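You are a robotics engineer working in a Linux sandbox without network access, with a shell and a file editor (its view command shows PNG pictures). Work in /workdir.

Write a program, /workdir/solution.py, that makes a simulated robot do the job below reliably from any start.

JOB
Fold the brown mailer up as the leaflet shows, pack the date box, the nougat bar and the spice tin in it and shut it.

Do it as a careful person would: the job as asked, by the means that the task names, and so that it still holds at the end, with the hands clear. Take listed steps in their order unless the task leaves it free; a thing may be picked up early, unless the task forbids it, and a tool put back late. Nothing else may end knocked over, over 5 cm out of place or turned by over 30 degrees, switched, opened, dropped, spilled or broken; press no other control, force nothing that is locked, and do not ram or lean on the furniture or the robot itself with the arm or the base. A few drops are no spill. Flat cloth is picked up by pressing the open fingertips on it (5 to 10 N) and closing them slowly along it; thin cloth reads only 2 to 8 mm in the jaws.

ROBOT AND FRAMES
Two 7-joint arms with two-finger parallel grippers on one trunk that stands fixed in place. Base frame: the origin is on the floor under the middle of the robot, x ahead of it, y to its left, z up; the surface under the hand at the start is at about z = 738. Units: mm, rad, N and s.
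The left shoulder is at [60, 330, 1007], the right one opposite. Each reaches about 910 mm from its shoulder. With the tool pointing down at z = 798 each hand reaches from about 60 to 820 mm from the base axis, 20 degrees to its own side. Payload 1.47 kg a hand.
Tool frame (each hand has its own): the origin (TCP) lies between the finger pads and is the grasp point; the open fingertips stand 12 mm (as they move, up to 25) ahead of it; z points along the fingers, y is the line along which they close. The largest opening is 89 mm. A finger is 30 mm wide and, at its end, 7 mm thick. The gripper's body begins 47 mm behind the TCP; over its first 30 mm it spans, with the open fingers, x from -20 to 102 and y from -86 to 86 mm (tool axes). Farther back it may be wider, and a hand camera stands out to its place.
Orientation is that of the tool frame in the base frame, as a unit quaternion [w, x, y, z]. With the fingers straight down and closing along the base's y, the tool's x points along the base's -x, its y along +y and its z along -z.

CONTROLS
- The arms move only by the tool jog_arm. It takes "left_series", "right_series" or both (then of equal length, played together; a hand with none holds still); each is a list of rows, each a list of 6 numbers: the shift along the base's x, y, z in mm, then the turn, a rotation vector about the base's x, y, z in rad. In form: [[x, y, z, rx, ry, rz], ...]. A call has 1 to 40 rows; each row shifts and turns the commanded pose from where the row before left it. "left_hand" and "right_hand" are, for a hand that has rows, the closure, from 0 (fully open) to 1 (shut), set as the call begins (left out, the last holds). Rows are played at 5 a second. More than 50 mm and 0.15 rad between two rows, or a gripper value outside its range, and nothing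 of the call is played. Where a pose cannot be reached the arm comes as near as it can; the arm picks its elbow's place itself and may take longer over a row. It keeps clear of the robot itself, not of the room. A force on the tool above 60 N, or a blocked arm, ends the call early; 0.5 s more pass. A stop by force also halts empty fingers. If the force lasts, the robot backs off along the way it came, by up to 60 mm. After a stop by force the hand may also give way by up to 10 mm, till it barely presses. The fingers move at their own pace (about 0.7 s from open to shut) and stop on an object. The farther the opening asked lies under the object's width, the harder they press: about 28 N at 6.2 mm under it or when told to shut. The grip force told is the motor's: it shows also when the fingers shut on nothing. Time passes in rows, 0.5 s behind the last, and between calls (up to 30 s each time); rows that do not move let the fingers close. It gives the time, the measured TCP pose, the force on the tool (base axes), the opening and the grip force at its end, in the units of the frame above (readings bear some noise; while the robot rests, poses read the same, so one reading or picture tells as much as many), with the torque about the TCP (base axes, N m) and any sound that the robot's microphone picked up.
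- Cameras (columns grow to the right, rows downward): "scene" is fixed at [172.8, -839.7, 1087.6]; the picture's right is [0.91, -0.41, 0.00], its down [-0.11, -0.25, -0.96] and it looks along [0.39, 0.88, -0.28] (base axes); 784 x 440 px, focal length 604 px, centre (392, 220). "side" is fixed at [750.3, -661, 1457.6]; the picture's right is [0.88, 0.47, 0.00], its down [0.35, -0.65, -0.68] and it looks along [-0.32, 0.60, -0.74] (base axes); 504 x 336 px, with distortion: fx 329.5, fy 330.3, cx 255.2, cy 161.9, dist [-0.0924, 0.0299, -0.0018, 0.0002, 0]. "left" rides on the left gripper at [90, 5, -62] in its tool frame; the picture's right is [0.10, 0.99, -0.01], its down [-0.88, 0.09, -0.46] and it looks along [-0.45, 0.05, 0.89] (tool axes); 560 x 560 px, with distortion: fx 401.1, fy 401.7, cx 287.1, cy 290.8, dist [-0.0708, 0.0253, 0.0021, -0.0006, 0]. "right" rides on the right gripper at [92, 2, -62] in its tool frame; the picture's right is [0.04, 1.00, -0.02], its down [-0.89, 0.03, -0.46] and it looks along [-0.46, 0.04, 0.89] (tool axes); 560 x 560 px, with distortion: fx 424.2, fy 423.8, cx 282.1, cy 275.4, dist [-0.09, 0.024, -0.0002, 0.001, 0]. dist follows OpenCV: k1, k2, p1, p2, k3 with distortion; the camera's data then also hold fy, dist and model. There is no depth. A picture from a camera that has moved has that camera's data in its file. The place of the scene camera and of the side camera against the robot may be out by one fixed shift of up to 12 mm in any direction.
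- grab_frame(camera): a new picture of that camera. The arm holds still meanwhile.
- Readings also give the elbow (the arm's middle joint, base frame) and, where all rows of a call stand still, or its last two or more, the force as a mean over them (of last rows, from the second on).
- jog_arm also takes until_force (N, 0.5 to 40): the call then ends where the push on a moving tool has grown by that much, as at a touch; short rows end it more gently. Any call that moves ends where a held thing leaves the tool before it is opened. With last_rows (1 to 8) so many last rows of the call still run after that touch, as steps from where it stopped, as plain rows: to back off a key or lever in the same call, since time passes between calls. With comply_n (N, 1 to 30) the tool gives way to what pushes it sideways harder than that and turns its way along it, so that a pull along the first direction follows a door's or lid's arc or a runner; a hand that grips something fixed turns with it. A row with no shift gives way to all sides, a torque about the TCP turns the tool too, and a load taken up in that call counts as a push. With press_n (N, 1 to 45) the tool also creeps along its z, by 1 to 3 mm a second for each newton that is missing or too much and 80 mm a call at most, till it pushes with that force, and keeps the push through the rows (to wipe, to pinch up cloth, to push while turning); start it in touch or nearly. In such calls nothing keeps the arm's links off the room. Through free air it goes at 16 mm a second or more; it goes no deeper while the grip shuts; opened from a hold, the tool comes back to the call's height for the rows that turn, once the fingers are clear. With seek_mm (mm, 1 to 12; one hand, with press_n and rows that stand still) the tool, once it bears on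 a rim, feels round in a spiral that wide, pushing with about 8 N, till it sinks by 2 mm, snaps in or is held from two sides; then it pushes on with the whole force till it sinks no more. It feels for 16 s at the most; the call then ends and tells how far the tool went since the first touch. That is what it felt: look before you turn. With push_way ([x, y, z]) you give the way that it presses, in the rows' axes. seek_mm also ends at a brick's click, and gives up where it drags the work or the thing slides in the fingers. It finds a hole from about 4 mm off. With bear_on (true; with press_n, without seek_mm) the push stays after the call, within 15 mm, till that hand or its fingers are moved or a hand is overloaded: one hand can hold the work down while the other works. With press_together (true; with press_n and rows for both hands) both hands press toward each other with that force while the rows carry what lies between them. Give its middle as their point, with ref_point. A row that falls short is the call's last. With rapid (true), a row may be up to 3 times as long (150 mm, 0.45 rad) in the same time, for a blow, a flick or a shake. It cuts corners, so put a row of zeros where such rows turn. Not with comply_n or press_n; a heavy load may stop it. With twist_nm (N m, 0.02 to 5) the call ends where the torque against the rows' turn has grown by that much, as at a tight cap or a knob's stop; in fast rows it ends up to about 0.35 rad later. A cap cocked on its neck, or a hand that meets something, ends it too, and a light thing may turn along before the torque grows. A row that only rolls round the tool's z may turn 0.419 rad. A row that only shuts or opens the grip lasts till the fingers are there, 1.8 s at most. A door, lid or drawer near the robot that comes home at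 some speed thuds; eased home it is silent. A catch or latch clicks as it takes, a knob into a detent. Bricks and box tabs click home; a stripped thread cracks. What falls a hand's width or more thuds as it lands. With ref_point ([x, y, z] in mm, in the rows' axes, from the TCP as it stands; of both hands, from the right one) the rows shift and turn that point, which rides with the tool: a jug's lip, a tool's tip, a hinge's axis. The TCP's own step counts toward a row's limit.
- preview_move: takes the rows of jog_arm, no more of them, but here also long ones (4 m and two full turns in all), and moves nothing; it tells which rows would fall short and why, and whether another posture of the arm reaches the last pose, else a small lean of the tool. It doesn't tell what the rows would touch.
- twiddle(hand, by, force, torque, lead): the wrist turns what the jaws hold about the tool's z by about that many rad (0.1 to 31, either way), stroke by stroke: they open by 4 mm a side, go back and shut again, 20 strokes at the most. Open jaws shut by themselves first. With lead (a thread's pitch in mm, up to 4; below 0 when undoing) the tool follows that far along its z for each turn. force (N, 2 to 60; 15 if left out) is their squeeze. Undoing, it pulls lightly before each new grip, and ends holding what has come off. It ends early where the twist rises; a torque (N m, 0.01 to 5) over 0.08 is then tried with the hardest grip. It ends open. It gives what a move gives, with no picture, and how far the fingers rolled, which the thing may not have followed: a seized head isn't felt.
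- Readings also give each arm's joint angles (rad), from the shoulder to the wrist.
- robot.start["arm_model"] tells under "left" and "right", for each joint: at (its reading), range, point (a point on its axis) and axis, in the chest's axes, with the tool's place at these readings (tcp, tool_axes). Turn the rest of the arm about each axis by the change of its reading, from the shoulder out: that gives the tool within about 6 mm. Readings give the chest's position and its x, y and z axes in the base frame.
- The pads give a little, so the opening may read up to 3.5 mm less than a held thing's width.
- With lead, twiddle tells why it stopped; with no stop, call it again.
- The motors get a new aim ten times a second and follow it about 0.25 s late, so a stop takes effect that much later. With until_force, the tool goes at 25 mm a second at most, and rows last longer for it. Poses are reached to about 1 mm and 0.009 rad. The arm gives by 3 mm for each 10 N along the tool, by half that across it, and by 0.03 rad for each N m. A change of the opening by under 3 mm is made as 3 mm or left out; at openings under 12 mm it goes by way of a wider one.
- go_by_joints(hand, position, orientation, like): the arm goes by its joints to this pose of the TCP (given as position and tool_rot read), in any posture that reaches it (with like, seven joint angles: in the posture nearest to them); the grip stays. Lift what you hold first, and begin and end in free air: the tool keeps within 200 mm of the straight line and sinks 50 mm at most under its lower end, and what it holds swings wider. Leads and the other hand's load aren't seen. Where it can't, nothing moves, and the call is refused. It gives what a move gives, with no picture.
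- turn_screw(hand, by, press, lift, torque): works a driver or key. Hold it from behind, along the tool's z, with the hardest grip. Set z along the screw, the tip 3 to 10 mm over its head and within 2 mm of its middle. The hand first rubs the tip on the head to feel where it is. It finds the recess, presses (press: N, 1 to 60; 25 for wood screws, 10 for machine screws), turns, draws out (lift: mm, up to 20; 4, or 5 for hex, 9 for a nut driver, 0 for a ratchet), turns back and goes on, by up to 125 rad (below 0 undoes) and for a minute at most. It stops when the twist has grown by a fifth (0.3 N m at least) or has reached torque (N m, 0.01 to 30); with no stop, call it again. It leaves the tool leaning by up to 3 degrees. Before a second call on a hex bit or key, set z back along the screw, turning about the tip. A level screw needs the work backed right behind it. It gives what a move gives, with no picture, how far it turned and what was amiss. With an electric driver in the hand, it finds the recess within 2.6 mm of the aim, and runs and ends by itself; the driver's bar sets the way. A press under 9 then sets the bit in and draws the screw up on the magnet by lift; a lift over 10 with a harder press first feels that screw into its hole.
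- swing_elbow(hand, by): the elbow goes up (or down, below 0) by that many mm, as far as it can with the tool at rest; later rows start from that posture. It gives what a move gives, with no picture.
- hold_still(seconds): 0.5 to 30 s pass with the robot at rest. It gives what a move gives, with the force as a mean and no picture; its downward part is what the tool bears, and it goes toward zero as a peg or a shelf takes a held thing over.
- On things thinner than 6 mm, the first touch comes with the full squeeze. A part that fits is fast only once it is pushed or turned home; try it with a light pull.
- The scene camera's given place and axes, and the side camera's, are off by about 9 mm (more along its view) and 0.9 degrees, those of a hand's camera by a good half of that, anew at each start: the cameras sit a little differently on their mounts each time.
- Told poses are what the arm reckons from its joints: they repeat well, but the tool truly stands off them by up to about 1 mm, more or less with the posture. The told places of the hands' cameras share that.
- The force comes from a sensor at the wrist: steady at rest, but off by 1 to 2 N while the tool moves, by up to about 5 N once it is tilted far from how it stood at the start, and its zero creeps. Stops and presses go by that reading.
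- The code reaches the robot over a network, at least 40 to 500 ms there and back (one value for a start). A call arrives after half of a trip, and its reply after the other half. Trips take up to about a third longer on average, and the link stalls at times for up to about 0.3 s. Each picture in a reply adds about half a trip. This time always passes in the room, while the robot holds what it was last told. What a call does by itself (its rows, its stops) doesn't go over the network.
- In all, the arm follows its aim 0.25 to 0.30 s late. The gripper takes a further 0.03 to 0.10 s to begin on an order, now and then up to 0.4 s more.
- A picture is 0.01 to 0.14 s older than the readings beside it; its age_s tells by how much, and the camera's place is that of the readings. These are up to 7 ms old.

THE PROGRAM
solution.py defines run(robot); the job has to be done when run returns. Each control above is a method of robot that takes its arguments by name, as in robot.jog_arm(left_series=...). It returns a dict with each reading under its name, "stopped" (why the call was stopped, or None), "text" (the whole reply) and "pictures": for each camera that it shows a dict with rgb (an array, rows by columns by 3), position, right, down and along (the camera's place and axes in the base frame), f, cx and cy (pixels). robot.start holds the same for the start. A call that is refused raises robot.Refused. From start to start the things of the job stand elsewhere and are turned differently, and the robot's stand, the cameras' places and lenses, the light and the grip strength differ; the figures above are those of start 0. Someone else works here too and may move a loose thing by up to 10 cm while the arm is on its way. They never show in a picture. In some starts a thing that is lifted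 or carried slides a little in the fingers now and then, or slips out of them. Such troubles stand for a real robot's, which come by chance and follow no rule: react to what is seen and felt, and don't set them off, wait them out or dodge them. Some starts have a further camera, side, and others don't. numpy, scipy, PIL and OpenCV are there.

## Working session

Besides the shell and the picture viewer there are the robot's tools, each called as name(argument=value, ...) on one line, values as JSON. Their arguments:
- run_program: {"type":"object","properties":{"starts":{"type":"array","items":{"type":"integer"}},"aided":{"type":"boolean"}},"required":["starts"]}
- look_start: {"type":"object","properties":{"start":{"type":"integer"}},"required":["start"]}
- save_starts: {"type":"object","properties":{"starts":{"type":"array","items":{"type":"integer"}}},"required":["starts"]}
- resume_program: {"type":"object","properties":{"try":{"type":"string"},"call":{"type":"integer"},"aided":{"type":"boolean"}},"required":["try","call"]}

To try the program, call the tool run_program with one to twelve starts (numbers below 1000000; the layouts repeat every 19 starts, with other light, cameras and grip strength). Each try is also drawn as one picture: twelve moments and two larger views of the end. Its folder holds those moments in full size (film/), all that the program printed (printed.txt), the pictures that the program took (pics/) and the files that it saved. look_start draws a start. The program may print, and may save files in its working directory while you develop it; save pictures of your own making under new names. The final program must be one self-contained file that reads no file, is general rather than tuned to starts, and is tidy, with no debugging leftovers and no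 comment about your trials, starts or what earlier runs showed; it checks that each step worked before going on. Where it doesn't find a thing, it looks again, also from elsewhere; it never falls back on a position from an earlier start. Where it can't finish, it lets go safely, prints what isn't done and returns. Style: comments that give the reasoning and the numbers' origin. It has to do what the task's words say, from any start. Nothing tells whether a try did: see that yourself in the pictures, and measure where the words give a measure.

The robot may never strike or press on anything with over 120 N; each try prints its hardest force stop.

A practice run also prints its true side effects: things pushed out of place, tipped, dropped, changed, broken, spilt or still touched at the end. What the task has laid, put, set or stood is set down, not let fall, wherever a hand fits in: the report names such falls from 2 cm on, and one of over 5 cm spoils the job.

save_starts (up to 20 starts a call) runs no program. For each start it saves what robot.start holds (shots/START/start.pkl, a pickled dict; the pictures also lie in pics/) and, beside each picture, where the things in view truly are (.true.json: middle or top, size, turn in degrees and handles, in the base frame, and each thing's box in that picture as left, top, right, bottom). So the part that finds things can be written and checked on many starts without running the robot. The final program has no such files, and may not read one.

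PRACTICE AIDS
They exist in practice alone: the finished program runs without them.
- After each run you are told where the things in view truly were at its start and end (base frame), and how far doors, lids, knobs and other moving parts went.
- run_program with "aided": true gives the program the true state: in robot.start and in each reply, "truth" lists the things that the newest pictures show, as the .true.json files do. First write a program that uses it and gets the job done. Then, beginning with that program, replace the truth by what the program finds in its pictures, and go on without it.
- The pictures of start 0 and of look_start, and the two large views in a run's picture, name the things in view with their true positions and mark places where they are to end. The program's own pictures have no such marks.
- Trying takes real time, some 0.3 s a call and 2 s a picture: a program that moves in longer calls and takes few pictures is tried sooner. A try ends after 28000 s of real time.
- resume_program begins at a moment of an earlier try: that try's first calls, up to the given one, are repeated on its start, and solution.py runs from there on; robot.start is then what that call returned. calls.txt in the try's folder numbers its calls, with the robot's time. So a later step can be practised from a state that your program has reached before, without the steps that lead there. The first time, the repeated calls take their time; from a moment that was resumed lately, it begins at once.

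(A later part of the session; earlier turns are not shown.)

```bash
cd /workdir; tail -n +11 runs/046_start5/log.txt | cut -c1-160; dev/st 040_start1 3 0; dev/st 040_start1 3 1 | grep pry;  dev/st 040_start1 3 2 | grep -A3 pry
```

```text
 261 pinch_ears:1237 t596 L[87.4 -0.7 6.7]F[1 -0 4]w16.0/0.6 R[-86.8 0.1 45.7]F[-0 0 6]w10.8/0.1 
 262 pinch:1225/grip t598 L[87.0 -0.0 5.4]F[0 -1 2]w3.2/25 R[-86.8 0.1 45.6]F[-0 -0 6]w10.8/0 
      ~ F=86.3 LO=26.3
 265 pinch_ears:1239/lift t600 R[-86.7 1.2 124.0]F[-0 0 -0]w11.2/0 
 266 roll_inner_wall:1292/look t602 R[-150.2 -0.2 256.6]F[-0 1 -0]w88.7/0.1 
      ~ F=86.3 B=89.9 LO=26.5
@269 look [504.2 1.6 739.6 84.9] err[-0.9 0.7 0.3] sh[0.45 0.44 0.45 0.44] LO=40(26)
 270 raise_outer_wall:1268 t610 R[-236.4 -9.1 16.2]F[2 1 0]w0.0/22 
      ~ F=86.3 B=89.9 LO=26.7
 273 raise_outer_wall:1271 t612 L[88.7 -1.4 6.1]F[0 -0 0]w2.9/25 
      ~ F=86.3 B=89.9 LO=26.7
 276 raise_outer_wall:1272 t613 R[-199.7 -9.3 15.8]F[1 1 -0]w0.0/23 
      ~ F=86.3 B=89.9 LO=26.7
 279 raise_outer_wall:1273 t615 L[88.1 -2.4 5.5]F[1 -0 1]w2.9/25 R[-189.8 -9.3 39.2]F[1 1 -2]w0.0/22 
      ~ F=86.3 B=89.9 LO=27.1 RO=22.6 RT=7.7 RI=6.7
 282 raise_outer_wall:1274/bear_down t617 L[87.7 -2.5 4.7]F[-0 -2 12]w3.2/25 
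      ~ F=87.1 B=91.0 LO=27.3 RO=22.9 RT=7.5 RI=6.6
 285 raise_outer_wall:1275 t622 L[88.2 -1.9 3.9]F[-0 -1 14]w3.2/25 R[-96.9 -9.6 100.8]F[-0 0 -0]w0.0/23 
      ~ LO=24.7 RW=-2.2 RO=85.7 RT=6.4 RI=5.6
 288 roll_inner_wall:1294 t624 L[88.4 -1.6 4.0]F[1 -0 16]w2.9/26 R[-54.7 -9.2 64.8]F[0 1 2]w0.0/23 
      ~ L=-2.5 LO=24.1 RW=-2.7 RO=89.0 RT=68.6 RI=20.0
 291 roll_inner_wall:1295 t626 L[88.4 -1.6 3.9]F[1 -0 16]w2.9/25 R[-83.0 -9.1 62.9]F[0 0 2]w60.4/0.6 
      ~ LO=24.1 RO=86.0 RT=77.0 RI=16.7
 294 lock_inner_wall:1305 t628 L[88.3 -1.6 4.1]F[1 -0 16]w3.2/25 R[-82.3 -9.0 42.9]F[-0 0 3]w60.8/0.5 
      ~ LO=24.1 RO=86.4 RT=89.9 RI=30.9
 297 lock_inner_wall:1307 t630 L[88.2 -1.6 4.1]F[1 -0 16]w3.2/25 R[-72.9 -5.7 36.4]F[-1 -0 3]w44.1/1.2 
      ~ LO=24.1 RO=86.7 RT=87.8 RI=39.3
 300 lock_inner_wall:1307 t632 L[88.3 -1.6 4.1]F[1 -0 16]w3.2/25 R[-74.6 -4.7 19.5]F[1 -0 2]w34.4/0.7 
      ~ F=87.6 LO=24.1 RO=90.4 RT=99.1 RI=47.9
 303 lock_inner_wall:1307 t633 L[88.3 -1.6 4.1]F[1 -0 16]w3.2/25 R[-76.8 -5.6 8.0]F[1 0 1]w34.4/0.6 
      ~ F=87.6 LO=24.1 RO=90.4 RT=99.0 RI=56.3
 306 lock_inner_wall:1309 t636 L[88.5 -1.5 4.1]F[1 -0 15]w3.2/25 R[-86.3 -5.0 7.7]F[2 -1 -0]w9.1/28 
      ~ F=87.6 LO=24.8 RO=90.0 RT=71.1 RI=109.0
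 309 lock_inner_wall:1318/grip t638 L[88.4 -1.5 4.1]F[1 -1 15]w3.2/25 R[-87.4 -5.0 7.7]F[-0 -0 -1]w23.9/0.1 
      ~ LO=24.8 RO=89.9 RT=71.6 RI=107.4
 312 lock_inner_wall:1319 t639 L[88.4 -1.5 4.0]F[0 -1 15]w3.2/25 R[-87.1 -4.5 71.6]F[-0 -0 -0]w23.9/0.1 
      ~ LO=24.8 RO=89.8 RT=72.0 RI=107.0
 315 lock_inner_wall:1320 t641 L[88.4 -1.5 4.0]F[1 -0 15]w3.2/25 R[-85.6 -4.6 66.2]F[-0 0 -0]w0.0/21 
      ~ LO=24.8 RO=89.8 RT=72.3 RI=106.7
 318 lock_inner_wall:1321 t644 L[88.5 -1.5 4.0]F[1 -1 15]w3.2/26 R[-84.6 -4.9 61.1]F[-0 1 1]w0.0/21 heard: click, click | stopped in row 9 (right hand): touch
      ~ LO=24.8 RO=90.4 RT=86.4 RI=93.9
 321 lock_inner_wall:1322 t646 L[88.6 -1.6 4.0]F[1 -0 16]w3.2/25 R[-88.2 -3.6 71.2]F[-0 0 -0]w0.0/21 
      ~ LO=24.8 RO=90.3 RT=86.4 RI=93.9
 324 ease_off:571 t647 L[87.1 -1.5 4.1]F[-0 -0 5]w20.7/0 
 325 free:693/lift t649 L[88.3 0.2 91.5]F[0 0 1]w20.7/0 
 326 ease_off:571 t650 R[-88.1 -4.1 70.5]F[-0 0 -0]w18.1/0 
 327 free:693/lift t652 R[-88.5 -3.4 160.4]F[-0 0 -0]w18.1/0 
 328 let_go:707 t654 L[232.4 -15.9 149.5]F[0 -0 0]w20.7/0 R[-226.0 -56.3 149.1]F[-0 0 -0]w18.1/0 
## The mailer is folded, packed and shut.
## end t654 real 189 cpu 3
== 3 lift the front wall's edge (try 0) call 192 t325
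 193 lift_front:1122/rest t328 L[231.2 -28.8 161.3]F[-0 0 -0]w88.9/0.1 R[-228.2 -32.7 163.6]F[0 -0 0]w88.9/0.1 
 194 fold:1055/look t332 R[-208.4 3.2 258.5]F[0 -0 0]w88.9/0 
@195 look [507.6 -1.8 745.7 89.1] err[-1.3 -0.4 -0.2] sh[0.66 0.66] 
 196 hold_down:1075 t337 L[50.4 0.5 11.5]F[-0 1 -0]w88.9/0.1 
 197 hold_down:1077/bear_down t338 L[52.0 3.7 7.5]F[-3 0 29]w89.6/1.4 
 198 fold:1061/look t340 L[51.8 4.3 7.1]F[-4 -0 30]w89.6/1.8 R[-148.4 4.0 257.8]F[0 0 -0]w88.9/0 
@199 look [507.1 -2.1 745.7 89.3] err[-1.5 -0.7 -0.4] sh[0.49 0.49 0.49 0.49] 
 200 pry_front:1094 t344 L[52.1 3.9 7.0]F[-4 0 30]w90.0/1.5 R[19.1 -127.4 8.7]F[0 0 0]w0.0/21 
 201 level_beside:1083 t345 L[52.2 4.0 7.0]F[-4 0 30]w90.0/1.2 R[18.6 -126.3 -0.2]F[-0 -0 0]w0.0/22 stopped in row 5 (right hand): touch
 202 pry_front:1100 t347 L[52.3 5.6 6.8]F[-2 3 32]w90.0/2.6 R[17.9 -111.4 2.5]F[1 -5 3]w0.0/22 
 203 pry_front:1101 t352 L[52.4 5.5 6.8]F[-2 4 32]w90.0/2.2 R[18.5 -132.3 89.4]F[-0 0 0]w0.0/22 
 204 fold:1067/rest t355 L[52.4 5.5 6.8]F[-3 3 32]w90.0/2.4 R[-229.5 -37.0 149.7]F[0 0 0]w0.0/22 
 205 fold:1068/look t359 L[52.4 5.4 6.8]F[-2 3 34]w90.0/1.9 R[-149.4 -0.9 255.9]F[-0 0 0]w88.9/0 
@206 look [504.8 -1.6 745.7 88.5] err[-1.4 -0.6 -0.3] sh[0.39 0.50 0.39 0.50] 
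## Setback while trying to lift the front wall's edge: the front crease isn't bent far enough
 207 ease_off:571 t360 L[53.0 1.7 7.6]F[0 2 7]w89.6/1.7 
 208 free:693/lift t362 L[52.7 2.6 94.0]F[-0 0 -0]w88.9/0.1 
 209 let_go:707 t367 L[231.2 -30.2 162.1]F[-0 0 -0]w88.9/0 R[-229.2 -42.3 160.6]F[0 -0 -0]w88.9/0.1 
== 3 lift the front wall's edge (try 0) call 124 t220
 125 lift_front:1122/rest t224 L[230.1 -33.2 163.5]F[-0 0 0]w88.8/0.1 R[-230.6 -30.6 162.4]F[0 0 -0]w88.8/0 
 126 fold:1055/look t228 R[-211.0 0.1 257.3]F[1 0 -1]w88.8/0.2 
@127 look [506.5 0.2 741.7 90.7] err[0.6 0.1 0.1] sh[0.89 0.89] 
 128 hold_down:1075 t233 L[50.0 3.8 14.6]F[1 -0 0]w88.8/0.1 
 129 hold_down:1077/bear_down t235 L[51.8 8.0 8.5]F[-3 0 28]w89.6/1.6 
 130 fold:1061/look t236 L[51.8 8.7 8.2]F[-4 1 31]w89.6/2.6 R[-151.0 0.6 257.0]F[1 0 -0]w88.8/0.1 
@131 look [506.3 -0.5 741.7 90.7] err[0.5 -0.5 0.0] sh[0.72 0.72 0.72 0.72] 
 132 pry_front:1094 t240 L[52.5 8.7 8.1]F[-4 1 31]w89.6/1.9 R[17.0 -131.3 8.1]F[1 0 0]w0.0/23 
 133 level_beside:1083 t242 L[52.6 8.7 8.1]F[-4 1 31]w89.6/2.4 R[16.7 -130.0 -0.1]F[1 0 0]w0.0/23 stopped in row 5 (right hand): touch
 134 pry_front:1100 t244 L[52.5 8.9 8.1]F[-4 2 31]w89.6/2.4 R[17.7 -117.6 4.8]F[3 -16 0]w0.0/22 
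 135 pry_front:1101 t249 L[52.3 9.0 7.9]F[-4 2 31]w89.6/2.2 R[18.7 -131.3 89.6]F[1 0 -0]w0.0/22 
 136 fold:1067/rest t252 L[52.3 9.0 7.8]F[-3 2 31]w90.0/1.8 R[-229.5 -31.5 150.2]F[1 0 -1]w0.0/23 
 137 fold:1068/look t256 L[52.3 9.0 7.8]F[-4 2 31]w90.0/2.1 R[-149.1 0.6 257.1]F[1 0 -0]w88.8/0.1 
@138 look [506.0 -0.5 741.7 90.3] err[0.6 -0.3 -0.1] sh[0.72 0.72 0.72 0.72] F=29(29)
 139 ease_off:571 t258 L[53.4 7.9 8.7]F[1 1 8]w89.2/1.4 
 140 free:693/lift t259 L[54.5 8.8 94.7]F[0 -0 0]w88.8/0.1 
 141 let_go:707 t264 L[228.3 -35.0 162.4]F[0 0 -0]w88.8/0 R[-229.3 -33.8 161.5]F[1 0 -0]w88.8/0.2 
 217 pry_front:1094 t383 L[51.2 3.6 7.1]F[-5 0 30]w90.0/2.1 R[18.0 -132.2 6.7]F[-0 0 0]w0.0/20 
 219 pry_front:1100 t386 L[51.9 5.8 6.7]F[-3 4 32]w90.0/2.5 R[19.1 -108.9 2.7]F[0 -2 4]w0.0/22 
 220 pry_front:1101 t391 L[51.9 5.8 6.7]F[-3 5 35]w90.0/2.7 R[18.0 -132.2 89.5]F[-0 0 -1]w0.0/21 
 235 pry_front:1094 t424 L[50.9 3.1 7.3]F[-4 0 30]w89.6/1.8 R[18.8 -132.8 7.1]F[0 0 -0]w0.0/22 
 236 level_beside:1083 t426 L[51.0 3.4 7.2]F[-4 0 30]w89.6/1.2 R[19.0 -131.8 -0.5]F[-0 0 -0]w0.0/22 stopped in row 5 (right hand): touch
 237 pry_front:1100 t428 R[16.5 -116.4 2.2]F[-0 1 2]w0.0/22 stops so far: 1, the hardest at 60 N | stopped in row 7 (right hand): the force on the tool passed its li
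## Setback while trying to lift the front wall's edge: stopped in row 7 (right hand): the force on the tool passed its limit at 60 N (the readings are from after the
 238 ease_off:571 t429 L[51.6 3.5 8.8]F[1 -0 1]w89.3/0.1 stops so far: 1, the hardest at 60 N
 239 free:693/lift t430 L[51.1 3.6 98.6]F[0 0 -0]w88.9/0 stops so far: 1, the hardest at 60 N
```

```bash
cd /workdir && wc -l src/* && cat src/a_model.py src/c_hands.py
```

```text
  168 src/a_model.py
  224 src/b_vision.py
  189 src/c_hands.py
  127 src/d_bench.py
  336 src/e_goods.py
  393 src/f_fold.py
  189 src/g_run.py
 1626 total
"""Fold the brown mailer, pack the date box, the nougat bar and the spice tin, and shut it.

The flat blank is slid to a spot between the arms, lid toward the robot, so that each hand has
one side of it. From then on one hand holds the mailer while the other folds, in the leaflet's
order: front and back wall, ears, outer side walls, inner side walls, the lid's flaps. Then the
goods go in and the lid is shut. Card springs back, so a flap that has to stand by itself is bent
well past its place and held there for some seconds.

Mailer frame: the origin is under the middle of the bottom, x runs along the long side, y toward
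the lid and z up. Lengths are in mm, angles in degrees, forces in N.
"""
import re
from collections import namedtuple
from contextlib import contextmanager, suppress
from copy import deepcopy
from functools import partial
from itertools import product

import cv2
import numpy as np
from scipy.ndimage import binary_closing, distance_transform_edt, map_coordinates, uniform_filter1d
from scipy.optimize import least_squares
from scipy.spatial.transform import Rotation

HANDS = ("left", "right")
SIDE = {"left": 1, "right": -1}
OTHER = {"left": "right", "right": "left"}


class Setback(Exception):
    """A step did not work; it can be tried again after a new look."""


def rotation(vector):
    return Rotation.from_rotvec(vector, degrees=True).as_matrix()


def cos_sin(angle):
    return np.cos(np.radians(angle)), np.sin(np.radians(angle))


def nearest(angle, to, period=360):
    """The angle, shifted by whole periods to lie as near as it can to another."""
    return to + (angle - to + period / 2) % period - period / 2


def rectangle(x0, x1, y0, y1):
    return [(x0, y0), (x1, y0), (x1, y1), (x0, y1)]


# ---------------------------------------------------------------------------------------------
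# The mailer

# Measures of the die cut. The creases lie in the middle of the card's thickness.
CARD = 3.0
WALL_Y = 56.5        # creases of the front and the back wall
WALL = 59.0          # height of the front wall
EAR_X = 87.3         # creases of the ears, and the middle of a finished side wall
SIDE_X = 90.7        # creases of the outer side walls
WING_X = 79.5        # creases of the lid's wings
HINGE_Z = 59.4       # height of the lid's crease when the back wall stands
LID = 110.0          # from the lid's crease to that of the tuck flap
RIM = 61.0           # height of the finished box
PIVOT = np.array([0.0, 49.0, 0.0])   # middle of the smallest circle (235 mm) round the blank

Panel = namedtuple("Panel", "parent hinge axis outline")


def die_cut():
    """The blank's panels, parents first. Left and right are those of the hand on that side."""
    tuck = [(75, 224.3), (75, 254.5), (72, 265.5), (64, 273.5), (53, 276.5)]
    ear = [(87.5, 59.5), (136, 59.7), (140, 64), (140, 97.5), (115, 111.5), (87.5, 113.3)]
    wing = [(79.5, 117.5), (87, 119), (95, 123), (104, 130), (115, 143), (128.5, 164),
            (128.5, 200.5), (79.5, 217.5)]
    panels = {
        "bottom": (None, (0, 0), (0, 0), rectangle(-SIDE_X, SIDE_X, -WALL_Y, WALL_Y)),
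        "front": ("bottom", (0, -WALL_Y), (-1, 0), rectangle(-EAR_X, EAR_X, -115.5, -WALL_Y)),
        "back": ("bottom", (0, WALL_Y), (1, 0), rectangle(-EAR_X, EAR_X, WALL_Y, 114.4)),
        "lid": ("back", (0, 114.4), (1, 0), rectangle(-WING_X, WING_X, 114.4, 224.3)),
        "tuck": ("lid", (0, 224.3), (1, 0), tuck + [(-x, y) for x, y in tuck[::-1]]),
    }
    for hand, sign in SIDE.items():
        for name, parent, x, outline in (
                ("front ear", "front", EAR_X, [(x, -y) for x, y in ear]),
                ("back ear", "back", EAR_X, ear),
                ("wing", "lid", WING_X, wing),
                ("outer", "bottom", SIDE_X, rectangle(SIDE_X, 148.8, -58.5, 58.5)),
                ("top", f"{hand} outer", 148.8, rectangle(148.8, 155.6, -54.5, 54.5)),
                ("inner", f"{hand} top", 155.6,
                 [(155.6, -54.5), (212.5, -51), (212.5, 51), (155.6, 54.5)])):
            panels[f"{hand} {name}"] = (parent, (sign * x, 0), (0, -sign),
                                        np.multiply(outline, (sign, 1)))
    return {name: Panel(parent, np.r_[hinge, 0.0], np.r_[axis, 0.0], np.array(outline, float))
            for name, (parent, hinge, axis, outline) in panels.items()}


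PANELS = die_cut()
NAMES = list(PANELS)


def edge_samples(spacing=6.0):
    """Points along all edges of the flat panels: panel number, point, way along, way outward."""
    samples = []
    for number, panel in enumerate(PANELS.values()):
        corners = np.c_[panel.outline, np.zeros(len(panel.outline))]
        for a, b in zip(corners, np.roll(corners, -1, 0)):
            length = np.linalg.norm(b - a)
            along = (b - a) / length
            outward = np.cross(along, (0, 0, 1))
            outward *= np.sign(outward @ (a - corners.mean(0)))
            count = max(1, round(length / spacing))
            samples += [(number, a + (b - a) * (k + 0.5) / count, along, outward)
                        for k in range(count)]
    return [np.array(column) for column in zip(*samples)]


EDGES = edge_samples()
Silhouette = namedtuple("Silhouette", "panel flat points outward")


class Mailer:
    """Where the mailer is believed to be, and how far each of its creases is folded."""

    def __init__(self, origin, yaw):
        self.origin = np.array(origin, float)
        self.yaw = yaw
        self.folds = dict.fromkeys(PANELS, 0.0)

    def to_base(self, points):
        return np.asarray(points) @ rotation((0, 0, self.yaw)).T + self.origin

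    def from_base(self, points):
        return (np.asarray(points) - self.origin) @ rotation((0, 0, self.yaw))

    def frames(self):
        """For each panel, the turn and the shift that take it from the flat blank to its place."""
        frames = {None: (rotation((0, 0, self.yaw)), self.origin + (0, 0, CARD / 2))}
        creases = rotation([panel.axis * self.folds[name] for name, panel in PANELS.items()])
        for (name, panel), crease in zip(PANELS.items(), creases):
            turn, shift = frames[panel.parent]
            frames[name] = (turn @ crease, shift + turn @ (panel.hinge - crease @ panel.hinge))
        return [np.array(column) for column in zip(*(frames[name] for name in PANELS))]

    def silhouette(self, eye):
        """The edge points that a camera at eye sees against the background."""
        panel, flat, along, outward = EDGES
        turns, shifts = self.frames()
        turn = turns[panel]
        points = np.einsum("nij,nj->ni", turn, flat) + shifts[panel]
        across = np.cross(np.einsum("nij,nj->ni", turn, along), points - eye)
        across /= np.linalg.norm(across, axis=1, keepdims=True)
        across *= np.where(np.einsum("nij,nj,ni->n", turn, outward, across) < 0, -1, 1)[:, None]
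        # Of the card's two faces, the one that sticks out farther makes the silhouette.
        face = np.sign(np.sum(turn[:, :, 2] * across, axis=1, keepdims=True)) * CARD / 2
        points += face * turn[:, :, 2]
        free = np.ones(len(points), bool)
        for gap in (1.0, 4.0, 7.0):
            rays = points + gap * across - eye
            for other, other_turn, shift in zip(PANELS.values(), turns, shifts):
                start, way = (eye - shift) @ other_turn, rays @ other_turn
                hit = start[:2] - way[:, :2] * start[2] / (way[:, 2:] + 1e-9)
                sides = np.roll(other.outline, -1, 0) - other.outline
                offset = hit[:, None] - other.outline
                left_of = sides[:, 0] * offset[..., 1] > sides[:, 1] * offset[..., 0]
                free &= left_of.any(1) & ~left_of.all(1)
        return Silhouette(panel[free], (flat + face * (0, 0, 1))[free], points[free], across[free])


# ---------------------------------------------------------------------------------------------
# Moving

SHOULDER = {"left": np.array([60.0, 330, 1007]), "right": np.array([60.0, -330, 1007])}
FULL = 88.7          # the largest opening
HALF_FINGER = 15.0   # half a finger's width
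PAD = 6.5            # a fingertip's thickness; from 8 mm behind the tip on it is twice that
OUT_OF_REACH = "a pose is out of reach"


def tip_reach(opening):
    """How far the fingertips stand ahead of the TCP. The fingers swing on 55 mm links, which
    gives 12 mm when they are open and 24.4 mm when they are shut."""
    return np.sqrt(55.0 ** 2 - (opening / 2 - 9) ** 2) - 29.9


def pose(x, y, z, turn=0.0, lean=(0.0, 0.0), opening=0.0, point=(0.0, 0.0, 0.0)):
    """A hand's pose as nine numbers that can be blended.

    x, y, z is where a point of the fingers is; point gives that point in the tool's axes, from
    the middle between the fingertips at this opening. The fingers point down with the camera
    toward the bearing turn; then the wrist is leaned toward +x and +y by lean."""
    return np.array([x, y, z, turn, *lean, point[0], point[1], point[2] + tip_reach(opening)])


def tool_frame(p):
    axes = rotation((-p[5], p[4], 0)) @ rotation((0, 0, p[3])) @ np.diag([1.0, -1, -1])
    return p[:3] - axes @ p[6:], axes


def turn_and_lean(axes, near):
    """The reverse of tool_frame; of the turns that are 360 apart, the one nearest to near."""
    up = -axes[:, 2]
    level = np.hypot(up[0], up[1])
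    lean = np.degrees(np.arctan2(level, up[2])) * up[:2] / max(level, 1e-9)
    camera = rotation((lean[1], -lean[0], 0)) @ axes[:, 0]
    return nearest(np.degrees(np.arctan2(camera[1], camera[0])), near), lean


def raised(p, by):
    return p + by * np.eye(9)[2]


def bearing(hand, place):
    """From the shoulder to a place. With the camera turned this way the wrist is mid-range."""
    return np.degrees(np.arctan2(place[1] - SHOULDER[hand][1], place[0] - SHOULDER[hand][0]))


def stretch(hand, p):
    """From the shoulder to the wrist joint, which the arm model has 247 mm behind the TCP and
    76 mm beside the tool's axis. The straight arm spans 644 mm."""
    tcp, axes = tool_frame(p)
    x, y, z = (SHOULDER[hand] - tcp) @ axes
    return np.hypot(np.hypot(x, y) - 76, z + 247)


class Hands:
    """Both arms, moved along paths of poses in the base frame."""

    def __init__(self, robot):
        self.robot = robot
        self.reading = robot.start
        self.clicks = dict.fromkeys(HANDS, 0)   # heard while that hand moved
        # jog_arm takes steps from the commanded pose, so that pose is tracked here.
        self.aim = {hand: pose(0, 0, 0) for hand in HANDS}
        for hand in HANDS:
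            self.resync(hand)

    def force(self, hand):
        return np.array(self.reading[f"{hand}_wrist_force"], float)

    def opening(self, hand):
        return self.reading[f"{hand}_gripper_width"]

    def squeeze(self, hand):
        return self.reading[f"{hand}_finger_force"]

    def measured(self, hand):
        """The measured pose, for the same point of the fingers as the last aim."""
        w, x, y, z = self.reading[f"{hand}_tool_rot"]
        axes = Rotation.from_quat([x, y, z, w]).as_matrix()
        tcp = np.array(self.reading[f"{hand}_position"], float)
        # The last joint tells how far the wrist is wound, which the orientation alone doesn't.
        wound = SIDE[hand] * np.degrees(self.reading[f"{hand}_joint angles"][6])
        turn, lean = turn_and_lean(axes, bearing(hand, tcp) + wound)
        point = self.aim[hand][6:]
        return np.r_[tcp + axes @ point, turn, lean, point]

    def resync(self, hand):
        self.aim[hand] = self.measured(hand)

    def go_by_joints(self, hand, p, like):
        tcp, axes = tool_frame(p)
        x, y, z, w = Rotation.from_matrix(axes).as_quat().tolist()
        self.reading = self.robot.go_by_joints(hand=hand, position=tcp.tolist(),
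                                               orientation=[w, x, y, z], like=like)
        self.resync(hand)

    def move(self, paths, openings=None, speed=150, **options):
        """Take each hand through its poses, at speed (mm/s) at most. True if a touch ended it."""
        track = {hand: [self.aim[hand]] for hand in paths}
        for goals in zip(*(np.atleast_2d(path) for path in paths.values())):
            # Rows are played at 5 a second and may turn by 8.6 degrees.
            legs = [(poses[-1], goal) for poses, goal in zip(track.values(), goals)]
            rows = max(max(np.linalg.norm(tool_frame(b)[0] - tool_frame(a)[0]) / (speed / 5),
                           (abs(b[3] - a[3]) + np.linalg.norm(b[4:6] - a[4:6])) / 8.2, 1)
                       for a, b in legs)
            for poses, (a, b) in zip(track.values(), legs):
                poses += list(np.linspace(a, b, int(np.ceil(rows)) + 1)[1:])
        for hand, opening in (openings or {}).items():
            options[f"{hand}_hand"] = float(np.clip(1 - opening / FULL, 0, 1))
        ahead = {hand: poses[1:] for hand, poses in track.items()}
        stops = 0
        while any(ahead.values()):
            part = {hand: poses[:40] for hand, poses in ahead.items()}
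            stopped = self.play(part, options)
            done = 40
            if stopped:
                if "as was asked" in stopped:
                    return True
                misses = sum(np.linalg.norm((np.array(poses) - self.aim[hand])[:, :6], axis=1)
                             for hand, poses in part.items())
                done = int(misses.argmin())
                stops += 1
                # A path goes on past a pose that was nearly reached. It also goes on when a
                # "held thing" is lost, as that is told too when card slides off a finger that
                # only pushed it; whoever carries something checks the grip.
                nearly = stopped == OUT_OF_REACH and self.shortfall() < 8
                if stops > 8 or not (nearly or "held thing left" in stopped):
                    raise Setback(stopped)
                done += nearly
            ahead = {hand: poses[done:] for hand, poses in ahead.items()}
        return False

    def play(self, part, options):
        """One call of jog_arm, a row for each pose. Gives why it ended early, or None."""
        series = {}
        for hand, poses in part.items():
            frames = [tool_frame(p) for p in [self.aim[hand]] + poses]
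            series[f"{hand}_series"] = [
                np.r_[tcp - last_tcp, Rotation.from_matrix(axes @ last_axes.T).as_rotvec()].tolist()
                for (last_tcp, last_axes), (tcp, axes) in zip(frames, frames[1:])]
        self.reading = self.robot.jog_arm(**series, **options)
        stopped = self.reading["stopped"]
        if "out of reach" in self.reading["text"]:
            stopped = OUT_OF_REACH
        for hand, poses in part.items():
            self.clicks[hand] += self.reading["text"].count("click")
            self.aim[hand] = poses[-1]
            if stopped:
                self.resync(hand)
        return stopped

    def shortfall(self):
        told = re.findall(r"short by ([\d.]+) mm", self.reading["text"])
        return max(map(float, told), default=np.inf)

    def grip(self, hand, opening):
        self.move({hand: [self.aim[hand]] * 2}, {hand: opening})
        return self.opening(hand)

    def give(self, hand):
        """The way in which an arm yields to a push from below: for each mm upward, 0.55 mm away
        from its shoulder if the hand points down, and less if it lies level."""
        slant = np.interp(tool_frame(self.aim[hand])[1][2, 2], [-0.8, 0], [0.55, 0.1])
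        return np.r_[np.multiply(slant, cos_sin(bearing(hand, self.aim[hand]))), 1]

    def bear_down(self, hand, force):
        """Press down, and keep pressing until this hand is moved again. The press goes straight
        against the arm's give, which would otherwise drag the work along."""
        way = -self.give(hand) / np.linalg.norm(self.give(hand))
        self.move({hand: [self.aim[hand]] * 5}, press_n=float(-force * way[2]),
                  push_way=way.tolist(), bear_on=True)

    def ease_off(self, hand, opening):
        """End a press the way it came. The arm has yielded by about 1 mm for each 2 N."""
        self.resync(hand)
        back = self.give(hand) * max(self.force(hand)[2], 0) / 2
        self.move({hand: [self.aim[hand] + np.r_[back, np.zeros(6)]] * 2}, {hand: opening})

    def lift(self, hand, by, way=(0, 0, 1)):
        """A press has shifted the commanded pose, so that is read anew in free air."""
        self.move({hand: [self.aim[hand] + by * np.r_[way, np.zeros(6)]] * 2})
        self.resync(hand)

    def wait(self, seconds):
        self.reading = self.robot.hold_still(seconds=seconds)
```

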